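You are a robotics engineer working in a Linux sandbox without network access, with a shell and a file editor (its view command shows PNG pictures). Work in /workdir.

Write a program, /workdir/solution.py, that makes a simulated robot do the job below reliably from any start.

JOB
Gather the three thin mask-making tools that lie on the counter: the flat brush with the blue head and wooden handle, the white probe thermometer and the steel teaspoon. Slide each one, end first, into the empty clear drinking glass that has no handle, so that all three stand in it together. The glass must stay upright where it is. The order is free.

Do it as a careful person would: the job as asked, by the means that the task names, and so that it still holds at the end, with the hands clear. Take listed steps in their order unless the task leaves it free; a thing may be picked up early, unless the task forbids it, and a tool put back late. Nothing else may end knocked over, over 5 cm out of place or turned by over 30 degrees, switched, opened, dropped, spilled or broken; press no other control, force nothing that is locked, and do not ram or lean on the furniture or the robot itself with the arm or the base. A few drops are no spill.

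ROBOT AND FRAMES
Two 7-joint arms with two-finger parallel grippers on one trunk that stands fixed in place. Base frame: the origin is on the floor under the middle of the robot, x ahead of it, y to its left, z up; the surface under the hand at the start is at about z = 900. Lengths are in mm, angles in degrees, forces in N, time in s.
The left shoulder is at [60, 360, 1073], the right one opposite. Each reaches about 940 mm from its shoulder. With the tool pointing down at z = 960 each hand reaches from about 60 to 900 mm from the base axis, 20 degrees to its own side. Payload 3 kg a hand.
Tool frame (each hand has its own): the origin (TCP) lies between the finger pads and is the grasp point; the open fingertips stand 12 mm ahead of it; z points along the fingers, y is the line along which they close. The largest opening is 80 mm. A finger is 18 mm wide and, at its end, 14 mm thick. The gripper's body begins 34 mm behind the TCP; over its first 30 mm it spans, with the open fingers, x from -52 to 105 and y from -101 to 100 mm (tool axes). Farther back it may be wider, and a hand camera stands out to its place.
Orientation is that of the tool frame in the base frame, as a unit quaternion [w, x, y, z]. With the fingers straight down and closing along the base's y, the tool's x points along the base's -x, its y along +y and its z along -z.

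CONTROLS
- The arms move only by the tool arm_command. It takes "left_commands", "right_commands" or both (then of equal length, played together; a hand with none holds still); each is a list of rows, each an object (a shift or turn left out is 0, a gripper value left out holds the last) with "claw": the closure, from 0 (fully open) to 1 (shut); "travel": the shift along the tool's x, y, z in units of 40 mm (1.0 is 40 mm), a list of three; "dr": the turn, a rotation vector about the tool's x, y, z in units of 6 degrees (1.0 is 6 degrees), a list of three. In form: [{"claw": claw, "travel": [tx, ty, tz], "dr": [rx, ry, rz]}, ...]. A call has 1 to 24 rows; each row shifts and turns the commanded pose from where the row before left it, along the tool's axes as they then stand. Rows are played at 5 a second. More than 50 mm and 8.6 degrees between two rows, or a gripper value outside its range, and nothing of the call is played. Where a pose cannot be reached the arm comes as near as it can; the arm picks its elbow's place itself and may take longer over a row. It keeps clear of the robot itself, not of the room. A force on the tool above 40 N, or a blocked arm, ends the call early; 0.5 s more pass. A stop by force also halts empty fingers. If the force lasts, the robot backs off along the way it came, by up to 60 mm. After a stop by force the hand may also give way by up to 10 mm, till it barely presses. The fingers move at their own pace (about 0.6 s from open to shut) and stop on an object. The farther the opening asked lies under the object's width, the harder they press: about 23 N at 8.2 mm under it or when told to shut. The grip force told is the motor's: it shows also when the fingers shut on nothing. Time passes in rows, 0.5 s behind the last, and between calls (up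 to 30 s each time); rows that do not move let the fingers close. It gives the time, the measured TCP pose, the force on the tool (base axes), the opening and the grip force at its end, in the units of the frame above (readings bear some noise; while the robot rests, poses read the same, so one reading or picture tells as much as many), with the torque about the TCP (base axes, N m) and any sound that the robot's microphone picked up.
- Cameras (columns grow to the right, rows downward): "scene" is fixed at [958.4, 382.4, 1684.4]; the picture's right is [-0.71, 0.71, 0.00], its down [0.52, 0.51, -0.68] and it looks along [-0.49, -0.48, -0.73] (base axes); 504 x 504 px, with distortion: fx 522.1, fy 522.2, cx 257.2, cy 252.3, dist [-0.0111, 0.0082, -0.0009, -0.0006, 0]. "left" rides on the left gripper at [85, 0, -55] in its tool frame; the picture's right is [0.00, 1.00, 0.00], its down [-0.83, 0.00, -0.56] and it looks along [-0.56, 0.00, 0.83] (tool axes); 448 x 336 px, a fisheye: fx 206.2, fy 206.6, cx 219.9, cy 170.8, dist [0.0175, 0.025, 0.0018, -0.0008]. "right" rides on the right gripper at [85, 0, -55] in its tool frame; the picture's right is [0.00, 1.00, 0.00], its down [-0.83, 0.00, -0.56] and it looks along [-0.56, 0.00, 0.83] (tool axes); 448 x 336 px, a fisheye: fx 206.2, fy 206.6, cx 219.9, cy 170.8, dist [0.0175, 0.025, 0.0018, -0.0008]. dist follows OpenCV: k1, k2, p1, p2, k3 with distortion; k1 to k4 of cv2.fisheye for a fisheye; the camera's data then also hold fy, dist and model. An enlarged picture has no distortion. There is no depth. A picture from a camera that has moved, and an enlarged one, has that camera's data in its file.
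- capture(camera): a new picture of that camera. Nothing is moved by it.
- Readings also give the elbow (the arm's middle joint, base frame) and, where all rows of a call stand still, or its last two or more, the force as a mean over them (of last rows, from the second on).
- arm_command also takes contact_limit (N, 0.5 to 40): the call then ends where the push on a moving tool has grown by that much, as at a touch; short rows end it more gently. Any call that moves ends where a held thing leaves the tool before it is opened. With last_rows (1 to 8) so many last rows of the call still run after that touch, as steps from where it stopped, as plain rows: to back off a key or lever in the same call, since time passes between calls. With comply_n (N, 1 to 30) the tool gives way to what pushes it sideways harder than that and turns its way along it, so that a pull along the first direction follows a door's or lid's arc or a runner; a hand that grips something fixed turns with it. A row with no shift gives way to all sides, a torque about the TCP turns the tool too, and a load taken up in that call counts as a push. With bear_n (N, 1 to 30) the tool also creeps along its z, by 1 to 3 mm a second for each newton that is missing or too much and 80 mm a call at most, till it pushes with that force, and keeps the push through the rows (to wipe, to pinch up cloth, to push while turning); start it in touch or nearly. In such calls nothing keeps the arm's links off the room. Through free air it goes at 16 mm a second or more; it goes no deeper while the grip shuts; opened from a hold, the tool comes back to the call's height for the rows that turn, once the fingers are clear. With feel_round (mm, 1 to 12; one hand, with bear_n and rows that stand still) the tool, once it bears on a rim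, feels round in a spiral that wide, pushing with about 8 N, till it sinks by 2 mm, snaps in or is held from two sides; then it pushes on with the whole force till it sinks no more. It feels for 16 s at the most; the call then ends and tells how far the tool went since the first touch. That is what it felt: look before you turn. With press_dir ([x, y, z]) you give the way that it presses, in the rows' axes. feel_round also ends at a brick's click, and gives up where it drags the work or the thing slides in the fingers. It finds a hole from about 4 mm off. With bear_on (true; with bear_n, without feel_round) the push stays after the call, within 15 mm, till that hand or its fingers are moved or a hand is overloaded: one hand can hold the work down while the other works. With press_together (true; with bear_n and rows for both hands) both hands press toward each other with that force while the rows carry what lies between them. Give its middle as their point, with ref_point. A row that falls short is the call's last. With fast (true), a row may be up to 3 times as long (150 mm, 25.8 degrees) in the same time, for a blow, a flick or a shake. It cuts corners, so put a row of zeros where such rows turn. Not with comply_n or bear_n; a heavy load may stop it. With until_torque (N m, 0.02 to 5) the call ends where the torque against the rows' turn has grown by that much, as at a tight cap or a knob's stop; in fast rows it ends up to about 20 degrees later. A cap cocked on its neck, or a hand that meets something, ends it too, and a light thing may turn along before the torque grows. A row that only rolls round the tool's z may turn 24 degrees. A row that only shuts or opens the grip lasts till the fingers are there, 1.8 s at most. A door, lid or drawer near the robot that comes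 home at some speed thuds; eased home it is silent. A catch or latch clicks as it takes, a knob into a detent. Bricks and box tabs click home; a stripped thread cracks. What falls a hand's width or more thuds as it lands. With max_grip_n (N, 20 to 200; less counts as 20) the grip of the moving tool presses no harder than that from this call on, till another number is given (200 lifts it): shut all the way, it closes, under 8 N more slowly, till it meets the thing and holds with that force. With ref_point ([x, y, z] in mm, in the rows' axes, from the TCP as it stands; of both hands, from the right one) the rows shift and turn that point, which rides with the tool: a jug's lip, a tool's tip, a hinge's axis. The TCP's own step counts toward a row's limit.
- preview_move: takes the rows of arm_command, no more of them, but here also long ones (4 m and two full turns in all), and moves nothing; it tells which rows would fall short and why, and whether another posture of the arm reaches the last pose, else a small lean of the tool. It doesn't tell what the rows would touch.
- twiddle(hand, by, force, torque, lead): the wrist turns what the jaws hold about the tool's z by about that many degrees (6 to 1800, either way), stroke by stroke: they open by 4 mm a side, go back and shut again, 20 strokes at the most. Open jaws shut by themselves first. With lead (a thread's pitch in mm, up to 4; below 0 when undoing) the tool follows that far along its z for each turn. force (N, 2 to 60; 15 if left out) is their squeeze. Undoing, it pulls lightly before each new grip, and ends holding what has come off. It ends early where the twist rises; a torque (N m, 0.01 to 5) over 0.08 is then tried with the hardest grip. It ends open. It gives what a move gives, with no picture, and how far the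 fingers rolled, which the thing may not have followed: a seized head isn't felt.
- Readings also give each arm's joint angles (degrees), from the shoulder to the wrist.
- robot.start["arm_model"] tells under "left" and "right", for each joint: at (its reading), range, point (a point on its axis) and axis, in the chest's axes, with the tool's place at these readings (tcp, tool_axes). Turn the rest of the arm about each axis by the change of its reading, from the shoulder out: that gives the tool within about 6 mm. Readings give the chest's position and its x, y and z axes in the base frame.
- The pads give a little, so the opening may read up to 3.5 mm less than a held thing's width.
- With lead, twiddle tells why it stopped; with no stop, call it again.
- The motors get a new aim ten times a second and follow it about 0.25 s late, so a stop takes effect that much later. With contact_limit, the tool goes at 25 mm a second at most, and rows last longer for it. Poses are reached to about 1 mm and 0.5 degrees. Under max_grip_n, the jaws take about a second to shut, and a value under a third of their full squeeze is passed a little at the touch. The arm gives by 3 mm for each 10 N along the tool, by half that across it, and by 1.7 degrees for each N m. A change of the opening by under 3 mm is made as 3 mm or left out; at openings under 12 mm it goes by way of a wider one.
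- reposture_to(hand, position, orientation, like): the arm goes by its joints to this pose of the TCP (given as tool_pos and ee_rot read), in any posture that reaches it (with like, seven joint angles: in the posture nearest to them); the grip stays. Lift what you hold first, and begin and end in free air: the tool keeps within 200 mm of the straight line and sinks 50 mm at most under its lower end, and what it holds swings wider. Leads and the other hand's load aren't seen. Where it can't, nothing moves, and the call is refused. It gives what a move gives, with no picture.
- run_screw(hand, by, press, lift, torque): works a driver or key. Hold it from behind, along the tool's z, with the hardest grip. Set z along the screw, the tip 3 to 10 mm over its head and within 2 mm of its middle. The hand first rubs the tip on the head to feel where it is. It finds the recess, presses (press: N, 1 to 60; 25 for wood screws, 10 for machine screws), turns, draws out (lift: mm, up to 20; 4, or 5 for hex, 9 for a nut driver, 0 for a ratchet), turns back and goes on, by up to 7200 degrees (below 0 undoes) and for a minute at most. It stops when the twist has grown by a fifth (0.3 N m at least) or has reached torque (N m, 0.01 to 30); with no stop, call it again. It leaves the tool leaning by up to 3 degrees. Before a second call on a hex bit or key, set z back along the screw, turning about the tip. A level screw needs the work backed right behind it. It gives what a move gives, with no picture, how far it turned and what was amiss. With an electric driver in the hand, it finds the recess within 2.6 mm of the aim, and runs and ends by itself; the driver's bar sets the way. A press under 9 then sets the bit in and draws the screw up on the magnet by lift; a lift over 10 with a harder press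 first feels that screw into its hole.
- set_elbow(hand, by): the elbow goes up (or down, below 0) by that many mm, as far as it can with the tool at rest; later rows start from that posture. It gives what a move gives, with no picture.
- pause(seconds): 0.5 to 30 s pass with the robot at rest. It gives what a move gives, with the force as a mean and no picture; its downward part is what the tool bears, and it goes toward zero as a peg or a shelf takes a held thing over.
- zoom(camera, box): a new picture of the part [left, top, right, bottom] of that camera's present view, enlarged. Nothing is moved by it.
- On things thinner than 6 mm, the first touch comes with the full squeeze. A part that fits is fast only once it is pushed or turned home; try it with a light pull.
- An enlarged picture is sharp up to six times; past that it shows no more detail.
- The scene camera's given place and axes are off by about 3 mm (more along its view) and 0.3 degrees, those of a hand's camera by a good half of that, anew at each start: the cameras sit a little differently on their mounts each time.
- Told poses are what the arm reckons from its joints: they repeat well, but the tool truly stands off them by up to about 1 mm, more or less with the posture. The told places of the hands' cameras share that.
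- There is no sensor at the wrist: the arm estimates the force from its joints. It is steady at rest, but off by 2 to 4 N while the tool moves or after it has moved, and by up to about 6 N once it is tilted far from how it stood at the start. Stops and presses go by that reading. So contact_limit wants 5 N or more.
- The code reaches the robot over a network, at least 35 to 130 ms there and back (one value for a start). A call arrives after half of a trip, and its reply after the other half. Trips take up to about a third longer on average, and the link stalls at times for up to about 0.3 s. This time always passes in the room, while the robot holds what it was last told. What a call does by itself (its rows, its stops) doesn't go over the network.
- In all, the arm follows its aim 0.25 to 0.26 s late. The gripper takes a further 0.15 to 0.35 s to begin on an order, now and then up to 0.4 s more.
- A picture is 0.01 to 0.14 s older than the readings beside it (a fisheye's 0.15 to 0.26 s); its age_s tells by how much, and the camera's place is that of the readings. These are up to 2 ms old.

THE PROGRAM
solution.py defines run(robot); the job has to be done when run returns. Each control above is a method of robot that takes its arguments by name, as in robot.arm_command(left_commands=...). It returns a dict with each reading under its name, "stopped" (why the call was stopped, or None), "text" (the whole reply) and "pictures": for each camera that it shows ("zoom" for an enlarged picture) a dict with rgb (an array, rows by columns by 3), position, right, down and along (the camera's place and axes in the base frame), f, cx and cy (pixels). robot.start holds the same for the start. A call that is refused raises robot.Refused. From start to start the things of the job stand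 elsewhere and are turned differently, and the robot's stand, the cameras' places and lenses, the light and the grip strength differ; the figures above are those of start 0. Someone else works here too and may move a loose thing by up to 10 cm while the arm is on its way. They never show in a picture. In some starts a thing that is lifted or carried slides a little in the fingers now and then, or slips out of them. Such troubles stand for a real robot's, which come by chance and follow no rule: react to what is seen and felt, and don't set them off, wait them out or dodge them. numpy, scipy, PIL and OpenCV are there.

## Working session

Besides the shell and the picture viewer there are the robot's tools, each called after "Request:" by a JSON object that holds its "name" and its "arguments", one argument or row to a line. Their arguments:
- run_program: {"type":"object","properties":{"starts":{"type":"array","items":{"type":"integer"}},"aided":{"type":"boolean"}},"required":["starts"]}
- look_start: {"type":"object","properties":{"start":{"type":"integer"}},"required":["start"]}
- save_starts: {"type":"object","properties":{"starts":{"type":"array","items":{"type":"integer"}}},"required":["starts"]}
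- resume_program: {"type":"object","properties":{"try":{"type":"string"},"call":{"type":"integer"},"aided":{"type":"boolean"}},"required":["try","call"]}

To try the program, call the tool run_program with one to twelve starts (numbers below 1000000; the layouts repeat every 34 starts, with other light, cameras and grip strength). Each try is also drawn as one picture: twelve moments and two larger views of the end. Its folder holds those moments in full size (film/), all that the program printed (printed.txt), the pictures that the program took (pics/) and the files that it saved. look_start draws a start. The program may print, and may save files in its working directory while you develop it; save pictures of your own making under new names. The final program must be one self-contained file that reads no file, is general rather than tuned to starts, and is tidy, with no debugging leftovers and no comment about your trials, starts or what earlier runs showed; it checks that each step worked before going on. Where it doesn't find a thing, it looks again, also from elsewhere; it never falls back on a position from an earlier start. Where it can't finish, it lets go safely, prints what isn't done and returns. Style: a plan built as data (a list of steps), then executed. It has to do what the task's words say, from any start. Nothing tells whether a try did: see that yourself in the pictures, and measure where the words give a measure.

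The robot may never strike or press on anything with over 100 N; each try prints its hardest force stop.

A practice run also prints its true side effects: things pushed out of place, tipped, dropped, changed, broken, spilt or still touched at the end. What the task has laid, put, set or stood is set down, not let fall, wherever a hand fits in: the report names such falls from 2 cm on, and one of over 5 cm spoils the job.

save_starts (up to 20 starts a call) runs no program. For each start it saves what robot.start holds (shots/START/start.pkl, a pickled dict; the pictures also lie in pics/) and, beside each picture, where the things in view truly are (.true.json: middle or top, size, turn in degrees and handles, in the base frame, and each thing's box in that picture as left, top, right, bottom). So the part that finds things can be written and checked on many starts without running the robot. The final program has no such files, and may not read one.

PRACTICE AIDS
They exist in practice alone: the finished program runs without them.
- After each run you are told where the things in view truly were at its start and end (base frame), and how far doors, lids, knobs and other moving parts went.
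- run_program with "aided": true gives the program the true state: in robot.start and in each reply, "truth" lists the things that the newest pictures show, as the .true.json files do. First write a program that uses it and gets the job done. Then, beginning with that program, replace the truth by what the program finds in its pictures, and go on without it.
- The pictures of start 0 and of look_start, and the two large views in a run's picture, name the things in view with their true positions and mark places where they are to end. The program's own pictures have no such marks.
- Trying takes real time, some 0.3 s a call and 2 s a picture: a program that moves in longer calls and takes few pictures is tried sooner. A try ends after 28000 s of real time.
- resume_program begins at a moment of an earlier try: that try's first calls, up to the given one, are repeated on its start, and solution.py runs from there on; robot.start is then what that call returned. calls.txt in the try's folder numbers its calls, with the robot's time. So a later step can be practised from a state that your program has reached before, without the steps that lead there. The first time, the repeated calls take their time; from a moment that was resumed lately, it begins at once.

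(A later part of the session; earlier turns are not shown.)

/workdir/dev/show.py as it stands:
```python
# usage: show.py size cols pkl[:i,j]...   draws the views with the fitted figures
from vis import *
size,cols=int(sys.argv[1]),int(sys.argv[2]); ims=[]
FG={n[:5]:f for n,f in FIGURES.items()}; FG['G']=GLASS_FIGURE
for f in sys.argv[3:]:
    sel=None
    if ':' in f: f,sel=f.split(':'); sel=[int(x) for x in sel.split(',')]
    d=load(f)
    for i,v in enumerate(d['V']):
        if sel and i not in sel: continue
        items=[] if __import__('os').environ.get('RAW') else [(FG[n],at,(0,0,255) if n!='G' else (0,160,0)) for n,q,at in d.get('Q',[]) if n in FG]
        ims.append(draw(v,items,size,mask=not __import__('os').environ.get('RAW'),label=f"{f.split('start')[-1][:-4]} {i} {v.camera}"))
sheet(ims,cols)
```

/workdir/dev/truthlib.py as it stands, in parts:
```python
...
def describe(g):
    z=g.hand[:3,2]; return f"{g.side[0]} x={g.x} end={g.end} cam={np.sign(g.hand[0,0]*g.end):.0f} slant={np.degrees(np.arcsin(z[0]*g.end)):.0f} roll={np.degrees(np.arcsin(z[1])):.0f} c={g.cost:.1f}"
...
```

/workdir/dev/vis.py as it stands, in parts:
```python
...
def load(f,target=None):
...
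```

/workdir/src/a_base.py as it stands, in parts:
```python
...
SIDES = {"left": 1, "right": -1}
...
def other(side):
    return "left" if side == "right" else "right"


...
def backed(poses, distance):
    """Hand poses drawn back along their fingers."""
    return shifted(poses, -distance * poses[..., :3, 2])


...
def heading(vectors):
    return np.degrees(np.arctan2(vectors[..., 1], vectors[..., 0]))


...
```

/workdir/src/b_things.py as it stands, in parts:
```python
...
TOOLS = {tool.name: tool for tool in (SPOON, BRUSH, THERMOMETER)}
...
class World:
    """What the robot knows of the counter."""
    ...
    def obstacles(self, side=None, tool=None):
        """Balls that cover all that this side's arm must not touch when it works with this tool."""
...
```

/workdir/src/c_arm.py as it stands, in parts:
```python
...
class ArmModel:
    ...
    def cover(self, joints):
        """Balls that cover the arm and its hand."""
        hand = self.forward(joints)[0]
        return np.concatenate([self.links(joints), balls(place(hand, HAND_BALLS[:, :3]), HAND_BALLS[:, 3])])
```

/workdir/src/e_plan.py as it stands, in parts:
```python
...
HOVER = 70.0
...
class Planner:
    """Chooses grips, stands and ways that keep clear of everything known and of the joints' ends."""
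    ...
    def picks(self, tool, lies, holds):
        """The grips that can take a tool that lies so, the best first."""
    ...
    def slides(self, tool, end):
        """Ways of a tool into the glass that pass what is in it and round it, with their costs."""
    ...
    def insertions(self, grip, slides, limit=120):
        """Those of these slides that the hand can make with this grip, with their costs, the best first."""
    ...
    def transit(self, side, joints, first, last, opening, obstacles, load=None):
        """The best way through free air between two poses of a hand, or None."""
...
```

```bash
cd /workdir; for s in 43 44 45; do ls runs/016_start$s; tail -2 runs/016_start$s/calls.txt; grep . runs/016_start$s/printed.txt | cut -c1-200; done; grep . runs/016_start46/printed.txt | head -22 | cut -c1-180; uptime; ps aux --sort=-%cpu | head -5 | cut -c1-200
```

```text
pics
printed.txt
solution.py
    5 00 survey True G0.75(5) G0.69(3) G0.69(4) K0.67 K0.54 teasp0.40(3) flat 0.64(2) probe0.43(2) glass(2) lying 3 standing 0 edge 536 clutter 619 cpu46
log00_survey.pkl
log01_inspect_glass.pkl
pics
printed.txt
solution.py
    4 00 survey True G0.69(7) G0.65(6) G0.69(8) K0.66 K0.48 teasp0.45(3) flat 0.67(4) probe0.52(5) glass(3) lying 3 standing 0 edge 581 clutter 672 cpu39
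   51 01 inspect_glass  G0.70(3) G0.65(4) G0.73(8) glass(3) lying 3 standing 0 cpu2
pics
printed.txt
solution.py
    5 00 survey True G0.75(4) G0.75(3) G0.61(4) K0.70 K0.51 teasp0.44(2) flat 0.67(3) probe0.44(6) glass(2) lying 3 standing 0 edge 533 clutter 664 cpu39
   51 01 inspect_glass  G0.78(2) G0.79(2) G0.73(1) glass(0) lying 3 standing 0 cpu2
   65 02 look_again  teasp0.53(3)  cpu69
   71 03 straddled True teasp0.42(2)  cpu1
   76 04 look_at_held True teasp0.50(2) l x=50 end=-1 cam=1 slant=-1 r w28 tipmoved 3 tiperr [ 0. -3.  0.] cpu2
   87 05 glass_unmoved True G0.73(0)  cpu1
   87 06 look_at_held True teasp0.45(2) l x=50 end=-1 cam=1 slant=-1 r w28 tipmoved 2 tiperr [ 1. -1.  2.] cpu2
  114 07 inspect_glass  G0.73(0) G0.74(2) G0.67(1) teasp0.48(1) glass(1) lying 2 standing 1 cpu3
  140 08 look_again  flat 0.73(2)  cpu1
  147 09 straddled True flat 0.72(2)  cpu0
  152 10 look_at_held True flat 0.68(2) r x=53 end=-1 cam=1 slant=20 r w36 tipmoved 2 tiperr [ 0.  0. -2.] cpu2
  169 11 glass_unmoved True G0.72(1)  cpu1
  169 12 look_at_held True flat 0.62(3) r x=53 end=-1 cam=1 slant=20 r w36 tipmoved 4 tiperr [ 2. -0.  2.] cpu2
  203 13 inspect_glass  G0.65(1) G0.59(1) G0.65(1) flat 0.62(4) teasp0.42(2) glass(1) lying 1 standing 2 cpu5
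Trouble: no free way for the left hand
  246 14 survey True G0.63(1) G0.60(4) G0.50(4) K0.71 K0.51 probe0.44(6) glass(2) lying 1 standing 2 edge 533 clutter 673 cpu16
  287 15 inspect_glass  G0.67(2) G0.58(4) G0.61(1) flat 0.63(4) teasp0.43(1) glass(1) lying 1 standing 2 cpu4
Trouble: no free way for the left hand
  323 16 survey True G0.63(1) G0.59(3) G0.49(4) K0.70 K0.51 probe0.44(5) glass(2) lying 1 standing 2 edge 533 clutter 670 cpu18
  364 17 inspect_glass  G0.66(2) G0.60(4) G0.63(2) flat 0.63(4) teasp0.42(1) glass(1) lying 1 standing 2 cpu6
Trouble: no free way for the left hand
  408 18 survey True G0.62(1) G0.60(3) G0.47(4) K0.71 K0.51 probe0.44(5) glass(2) lying 1 standing 2 edge 533 clutter 664 cpu20
 18:07:12 up  3:24,  0 users,  load average: 0.37, 0.48, 1.79
USER       PID %CPU %MEM    VSZ   RSS TTY      STAT START   TIME COMMAND
agent    13102 11.1  0.0   5652  2648 ?        S    18:07   0:00 bash /dev/fd/3
root         1  0.9  0.3  65624 13344 ?        S<Ll 14:43   1:54 /process_api --firecracker-init --addr 0.0.0.0:2024 --max-ws-buffer-size 32768 --block-local-connections --log-vsock-port 5002 --contro
root        51  0.9  0.0      0     0 ?        S    14:43   1:54 [kswapd0]tail: cannot open 'runs/016_start43/calls.txt' for reading: No such file or directory
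tail: cannot open 'runs/016_start44/calls.txt' for reading: No such file or directory
tail: cannot open 'runs/016_start45/calls.txt' for reading: No such file or directory
```

```bash
cd /workdir; grep . runs/016_start49/printed.txt | head -50 | cut -c1-170 | sed 's/G0\.[4-9][0-9]([0-9]) //g; s/; the commanded.*//'
```

```text
    4 00 survey True G0.71(12) K0.69 K0.59 teasp0.44(1) flat 0.70(2) probe0.54(1) glass(1) lying 3 standing 0 edge 581 clutter 632 cpu39
   50 01 inspect_glass  glass(3) lying 3 standing 0 cpu2
   58 02 look_again  teasp0.48(5)  cpu6
Trouble: no grip suits the teaspoon where it lies
   89 03 survey True K0.68 K0.60 teasp0.46(2) flat 0.70(1) probe0.53(1) glass(1) lying 3 standing 0 edge 581 clutter 672 cpu28
  154 04 inspect_glass  glass(3) lying 3 standing 0 cpu1
  164 05 look_again  teasp0.48(3)  cpu1
  173 06 straddled True teasp0.37(1)  cpu1
  178 07 look_at_held True teasp0.53(3) l x=-25 end=1 cam=-1 slant=-1  w7 tipmoved 2 tiperr [ 3. -2.  0.] cpu3
  213 08 look_at_held True teasp0.51(4) l x=-25 end=1 cam=-1 slant=0 r w7 tipmoved 3 tiperr [4. 1. 0.] cpu2
  227 09 look_again  teasp0.50(6)  cpu1
  238 10 look_again  teasp0.56(5)  cpu1
  246 11 straddled True teasp0.41(4)  cpu1
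  250 12 look_at_held True teasp0.56(5) l x=50 end=-1 cam=1 slant=1 ro w27 tipmoved 4 tiperr [4. 0. 3.] cpu2
  260   STOP stopped in row 6 (left hand): the held thing left the tool
Trouble: stopped in row 6 (left hand): the held thing left the tool
  273 13 survey True K0.69 K0.61 teasp0.48(2) flat 0.70(2) probe0.53(1) glass(1) lying 3 standing 0 edge 581 clutter 650 cpu34
  347 14 inspect_glass  glass(3) lying 3 standing 0 cpu2
  373 15 look_again  teasp0.55(5)  cpu1
  382 16 straddled True teasp0.45(4)  cpu1
  387 17 look_at_held True teasp0.54(4) l x=50 end=-1 cam=1 slant=-0 r w27 tipmoved 3 tiperr [3. 1. 2.] cpu3
  400   STOP stopped in row 5 (left hand): the held thing left the tool
Trouble: stopped in row 5 (left hand): the held thing left the tool
  413 18 survey True K0.68 K0.60 teasp0.28(508) teasp0.28(512) teasp0.29(16) flat 0.71(1) probe0.53(1) glass(1) lying 2 standing 0 edge 581 clu
  516 19 inspect_glass  teasp0.19(176) glass(3) lying 2 standing 0 cpu3
  527 20 survey True K0.59 K0.56 teasp0.33(17) glass(2) lying 3 standing 0 edge 584 clutter 756 cpu15
  558 21 inspect_glass  glass(3) lying 3 standing 0 cpu1
  573 22 look_again  flat 0.70(3)  cpu1
  580 23 straddled True flat 0.63(5)  cpu1
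  585 24 look_at_held True flat 0.69(4) r x=53 end=-1 cam=-1 slant=-10 w35 tipmoved 6 tiperr [-5.  0.  4.] cpu3
  595 25 glass_unmoved True  cpu1
  595 26 look_at_held True flat 0.61(3) r x=53 end=-1 cam=-1 slant=-11 w35 tipmoved 3 tiperr [-3. -2.  2.] cpu2
  623 27 inspect_glass  flat 0.71(4) glass(3) lying 2 standing 1 cpu2
  641 28 look_again  probe0.54(5)  cpu1
  647 29 straddled True probe0.27(5)  cpu1
  652 30 look_at_held True probe0.52(2) r x=-60 end=1 cam=-1 slant=10  w24 tipmoved 6 tiperr [ 1. -1.  1.] cpu3
  668 31 glass_unmoved True  cpu2
  668 32 look_at_held True probe0.46(3) r x=-60 end=1 cam=-1 slant=10  w24 tipmoved 5 tiperr [-2. -1.  6.] cpu3
  697 33 inspect_glass  flat 0.49(7) probe0.62(3) glass(3) lying 1 standing 2 cpu4
Trouble: no grip suits the teaspoon where it lies
  711 34 survey True K0.67 K0.54 teasp0.30(17) teasp0.27(15) teasp0.14(136) glass(1) lying 0 standing 2 edge 581 clutter 661 cpu28
  755 35 inspect_glass  flat 0.48(3) probe0.61(3) teasp0.25(174) glass(3) lying 0 standing 2 cpu7
  772 36 survey True K0.60 K0.54 teasp0.33(16) glass(2) lying 1 standing 2 edge 584 clutter 794 cpu20
  805 37 inspect_glass  flat 0.49(3) probe0.63(2) glass(3) lying 1 standing 2 cpu6
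  823 38 look_again  teasp0.53(22)  cpu1
  831 39 straddled True teasp0.28(23)  cpu1
  836 40 look_at_held True teasp0.36(22) l x=-25 end=1 cam=-1 slant=60  w10 tipmoved 71 tiperr [31.  2. 14.] cpu3
  868   STOP stopped in row 1 (left hand): the held thing left the tool
Trouble: stopped in row 1 (left hand): the held thing left the tool
  881 41 survey True K0.68 K0.49 teasp0.32(17) glass(1) lying 1 standing 2 edge 581 clutter 652 cpu16
```

```bash
cd /workdir/dev; python3 - <<'E'
import pickle
for n in ('02_look_again','18_survey','38_look_again','40_look_at_held','41_survey'):
    d=pickle.load(open(f'../runs/016_start49/log{n}.pkl','rb')); t=d['truth']['teaspoon']; print(n,len(d['views']),t['centre'],t['yaw'],t['tilt'],t['foot_top_z'],t.get('handles'))
E
python3 show.py 380 4 ../runs/016_start49/log18_survey.pkl:18,19,20 ../runs/016_start49/log38_look_again.pkl ../runs/016_start49/log39_straddled.pkl ../runs/016_start49/log40_look_at_held.pkl
```

```text
02_look_again 7 [663.0, 155.0, 907.0] -77.0 18 [896.0, 919.0] [[658.0, 174.0, 907.0]]
18_survey 27 [849.0, 138.0, 908.0] -35.0 176 [897.0, 919.0] [[833.0, 149.0, 909.0]]
38_look_again 1 [849.0, 138.0, 908.0] -35.0 176 [897.0, 919.0] [[833.0, 149.0, 909.0]]
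40_look_at_held 3 [842.0, 149.0, 908.0] -36.0 176 [897.0, 919.0] [[827.0, 160.0, 909.0]]
41_survey 15 [842.0, 149.0, 908.0] -36.0 176 [897.0, 919.0] [[827.0, 160.0, 909.0]]
```

View /workdir/dev/v.png

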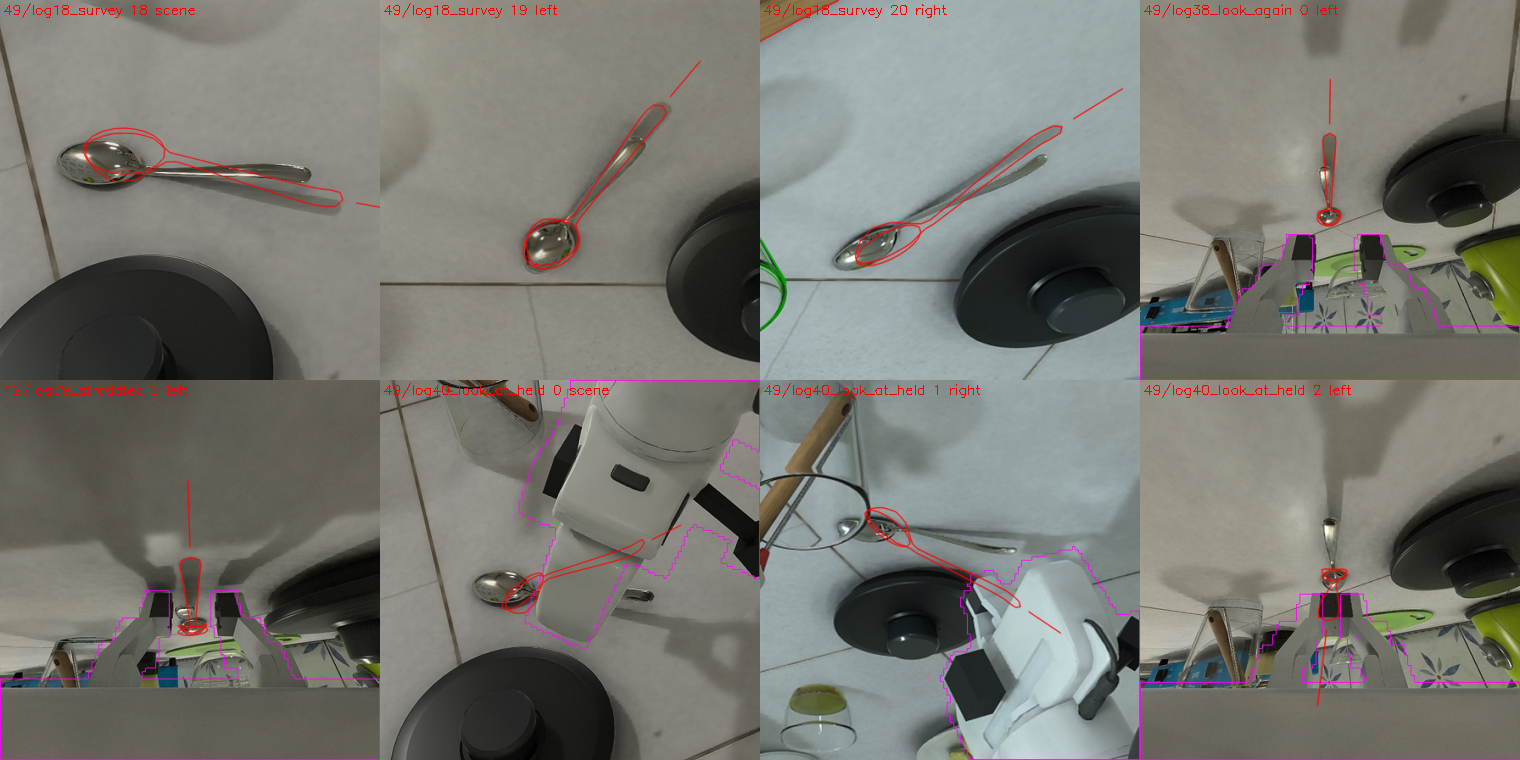

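```bash
cd /workdir/dev; grep . ../runs/016_start48/printed.txt | sed -n 16,21p | cut -c1-170;  python3 show.py 380 4 ../runs/016_start48/log16_look_at_held.pkl ../runs/016_start50/log00_survey.pkl:2,4,5,12,13
```

```text
  312 15 straddled True probe0.56(2)  cpu1
  318 16 look_at_held True probe0.56(29) r x=-60 end=1 cam=1 slant=27 r w23 tipmoved 56 tiperr [-26.   1.  50.] cpu3
  333 17 glass_unmoved True G0.62(3)  cpu1
  333 18 look_at_held True probe0.53(2) r x=-60 end=1 cam=1 slant=10 r w23 tipmoved 54 tiperr [-1. -0.  6.] cpu2
  347 19 glass_unmoved True G0.62(2)  cpu1
  347 20 look_at_held True probe0.50(2) r x=-60 end=1 cam=1 slant=10 r w23 tipmoved 2 tiperr [-1. -1.  2.] cpu3
```

View /workdir/dev/v.png

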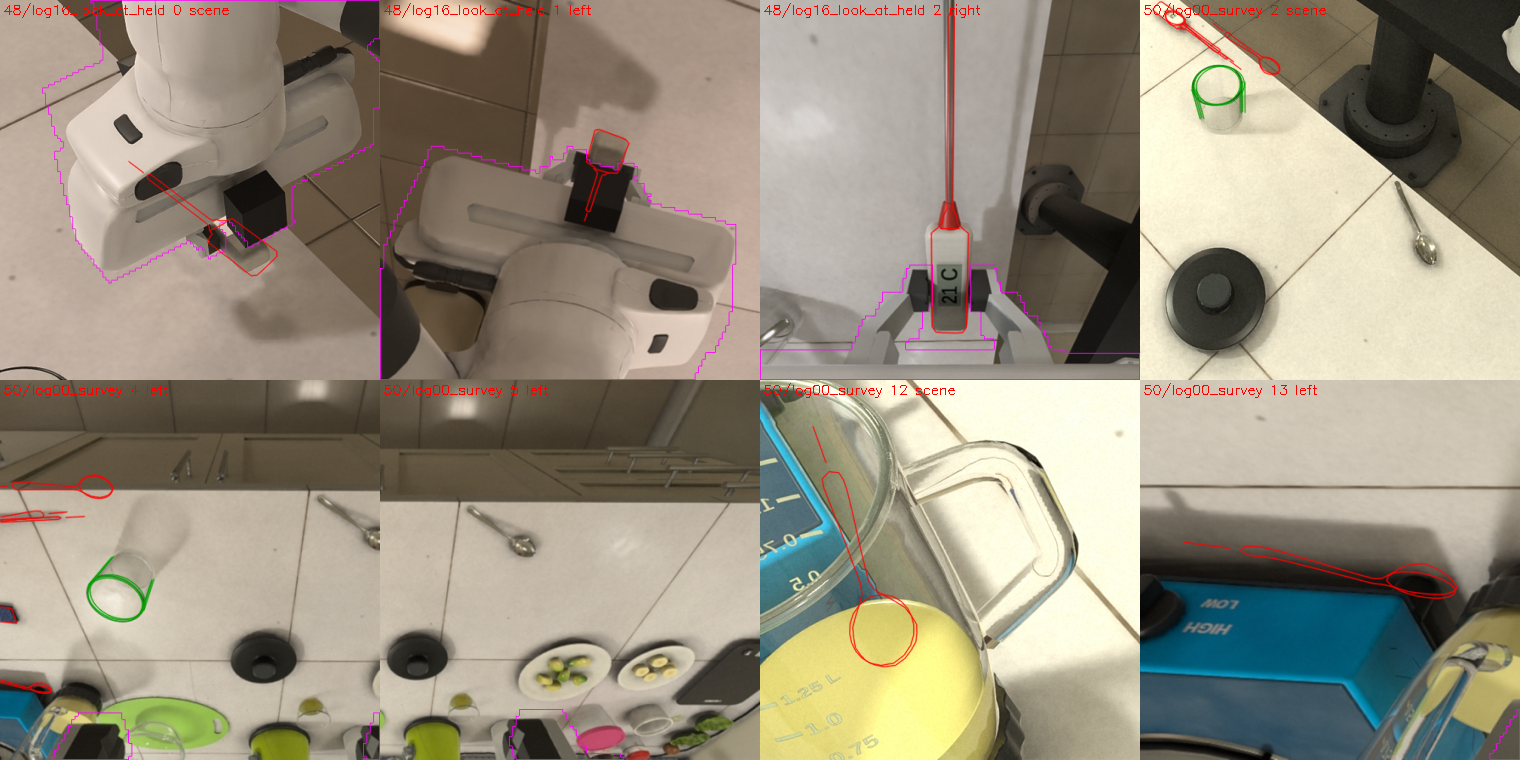

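```bash
cd /workdir/dev; cat > t16.py <<'E'
from vis import *
import resource
np.set_printoptions(precision=0,suppress=True,linewidth=200)
d=pickle.load(open(sys.argv[1],'rb')); s=int(sys.argv[1].split('start')[1].split('/')[0])%34; w=World(**d['after']); st=pickle.load(open(f'/workdir/shots/{s}/start.pkl','rb')); P=Planner(st,w)
tool=[t for n,t in TOOLS.items() if n.startswith(sys.argv[2])][0]; lies=w.lying[tool.name]
for side in SIDES: w.idle_arm[other(side)]=P.arms[side].cover(d['joints'][side]); print(side,d['hands'][side][:3,3],d['joints'][side])
print('glass',w.glass,'tool',lies[:3,3],heading(lies[:3,0]))
gs=P.picks(tool,lies,tool.holds); print(len(gs)); sl={}
for g in gs[:40:3]:
    if g.end not in sl: sl[g.end]=P.slides(tool,g.end)
    ins=P.insertions(g,sl[g.end])
    way=P.transit(g.side,d['joints'][g.side],d['hands'][g.side],backed(lies@g.hand,HOVER),g.opening,w.obstacles(g.side,tool))
    print(describe(g),ins and round(ins[0][0]),way is not None)
print(resource.getrusage(0).ru_maxrss//1024,'MB')
E
export OMP_NUM_THREADS=1 OPENBLAS_NUM_THREADS=1; python3 t16.py ../runs/016_start46/log15_inspect_glass.pkl probe
```

```text
left [ 498.  551. 1314.] [ -6. -13. -24.  98.  19.  95. -92.]
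right [ 498. -108. 1314.] [ -2. -21.  21. 110.  25.  74. -49.]
glass [656. 221. 900.] tool [ 605. -358.  900.] -62.07428868490851
284
r x=-60 end=1 cam=1 slant=0 roll=0 c=0.0 16 True
r x=-60 end=1 cam=-1 slant=10 roll=0 c=0.8 13 True
r x=-42 end=1 cam=1 slant=0 roll=0 c=1.0 16 True
r x=-80 end=1 cam=-1 slant=0 roll=0 c=1.0 16 True
r x=-42 end=1 cam=1 slant=10 roll=0 c=1.8 13 True
r x=-80 end=1 cam=-1 slant=10 roll=0 c=1.8 13 True
r x=-80 end=1 cam=1 slant=-12 roll=0 c=2.0 41 True
l x=-80 end=1 cam=-1 slant=10 roll=0 c=2.4 9 False
r x=-42 end=1 cam=1 slant=20 roll=0 c=2.7 11 True
r x=-60 end=1 cam=-1 slant=20 roll=0 c=2.9 11 True
r x=-60 end=1 cam=-1 slant=0 roll=-6 c=3.0 16 True
l x=-80 end=1 cam=1 slant=20 roll=0 c=3.2 8 False
l x=-42 end=1 cam=1 slant=20 roll=0 c=3.5 13 False
r x=-60 end=1 cam=1 slant=10 roll=-6 c=3.8 13 True
123 MB
```

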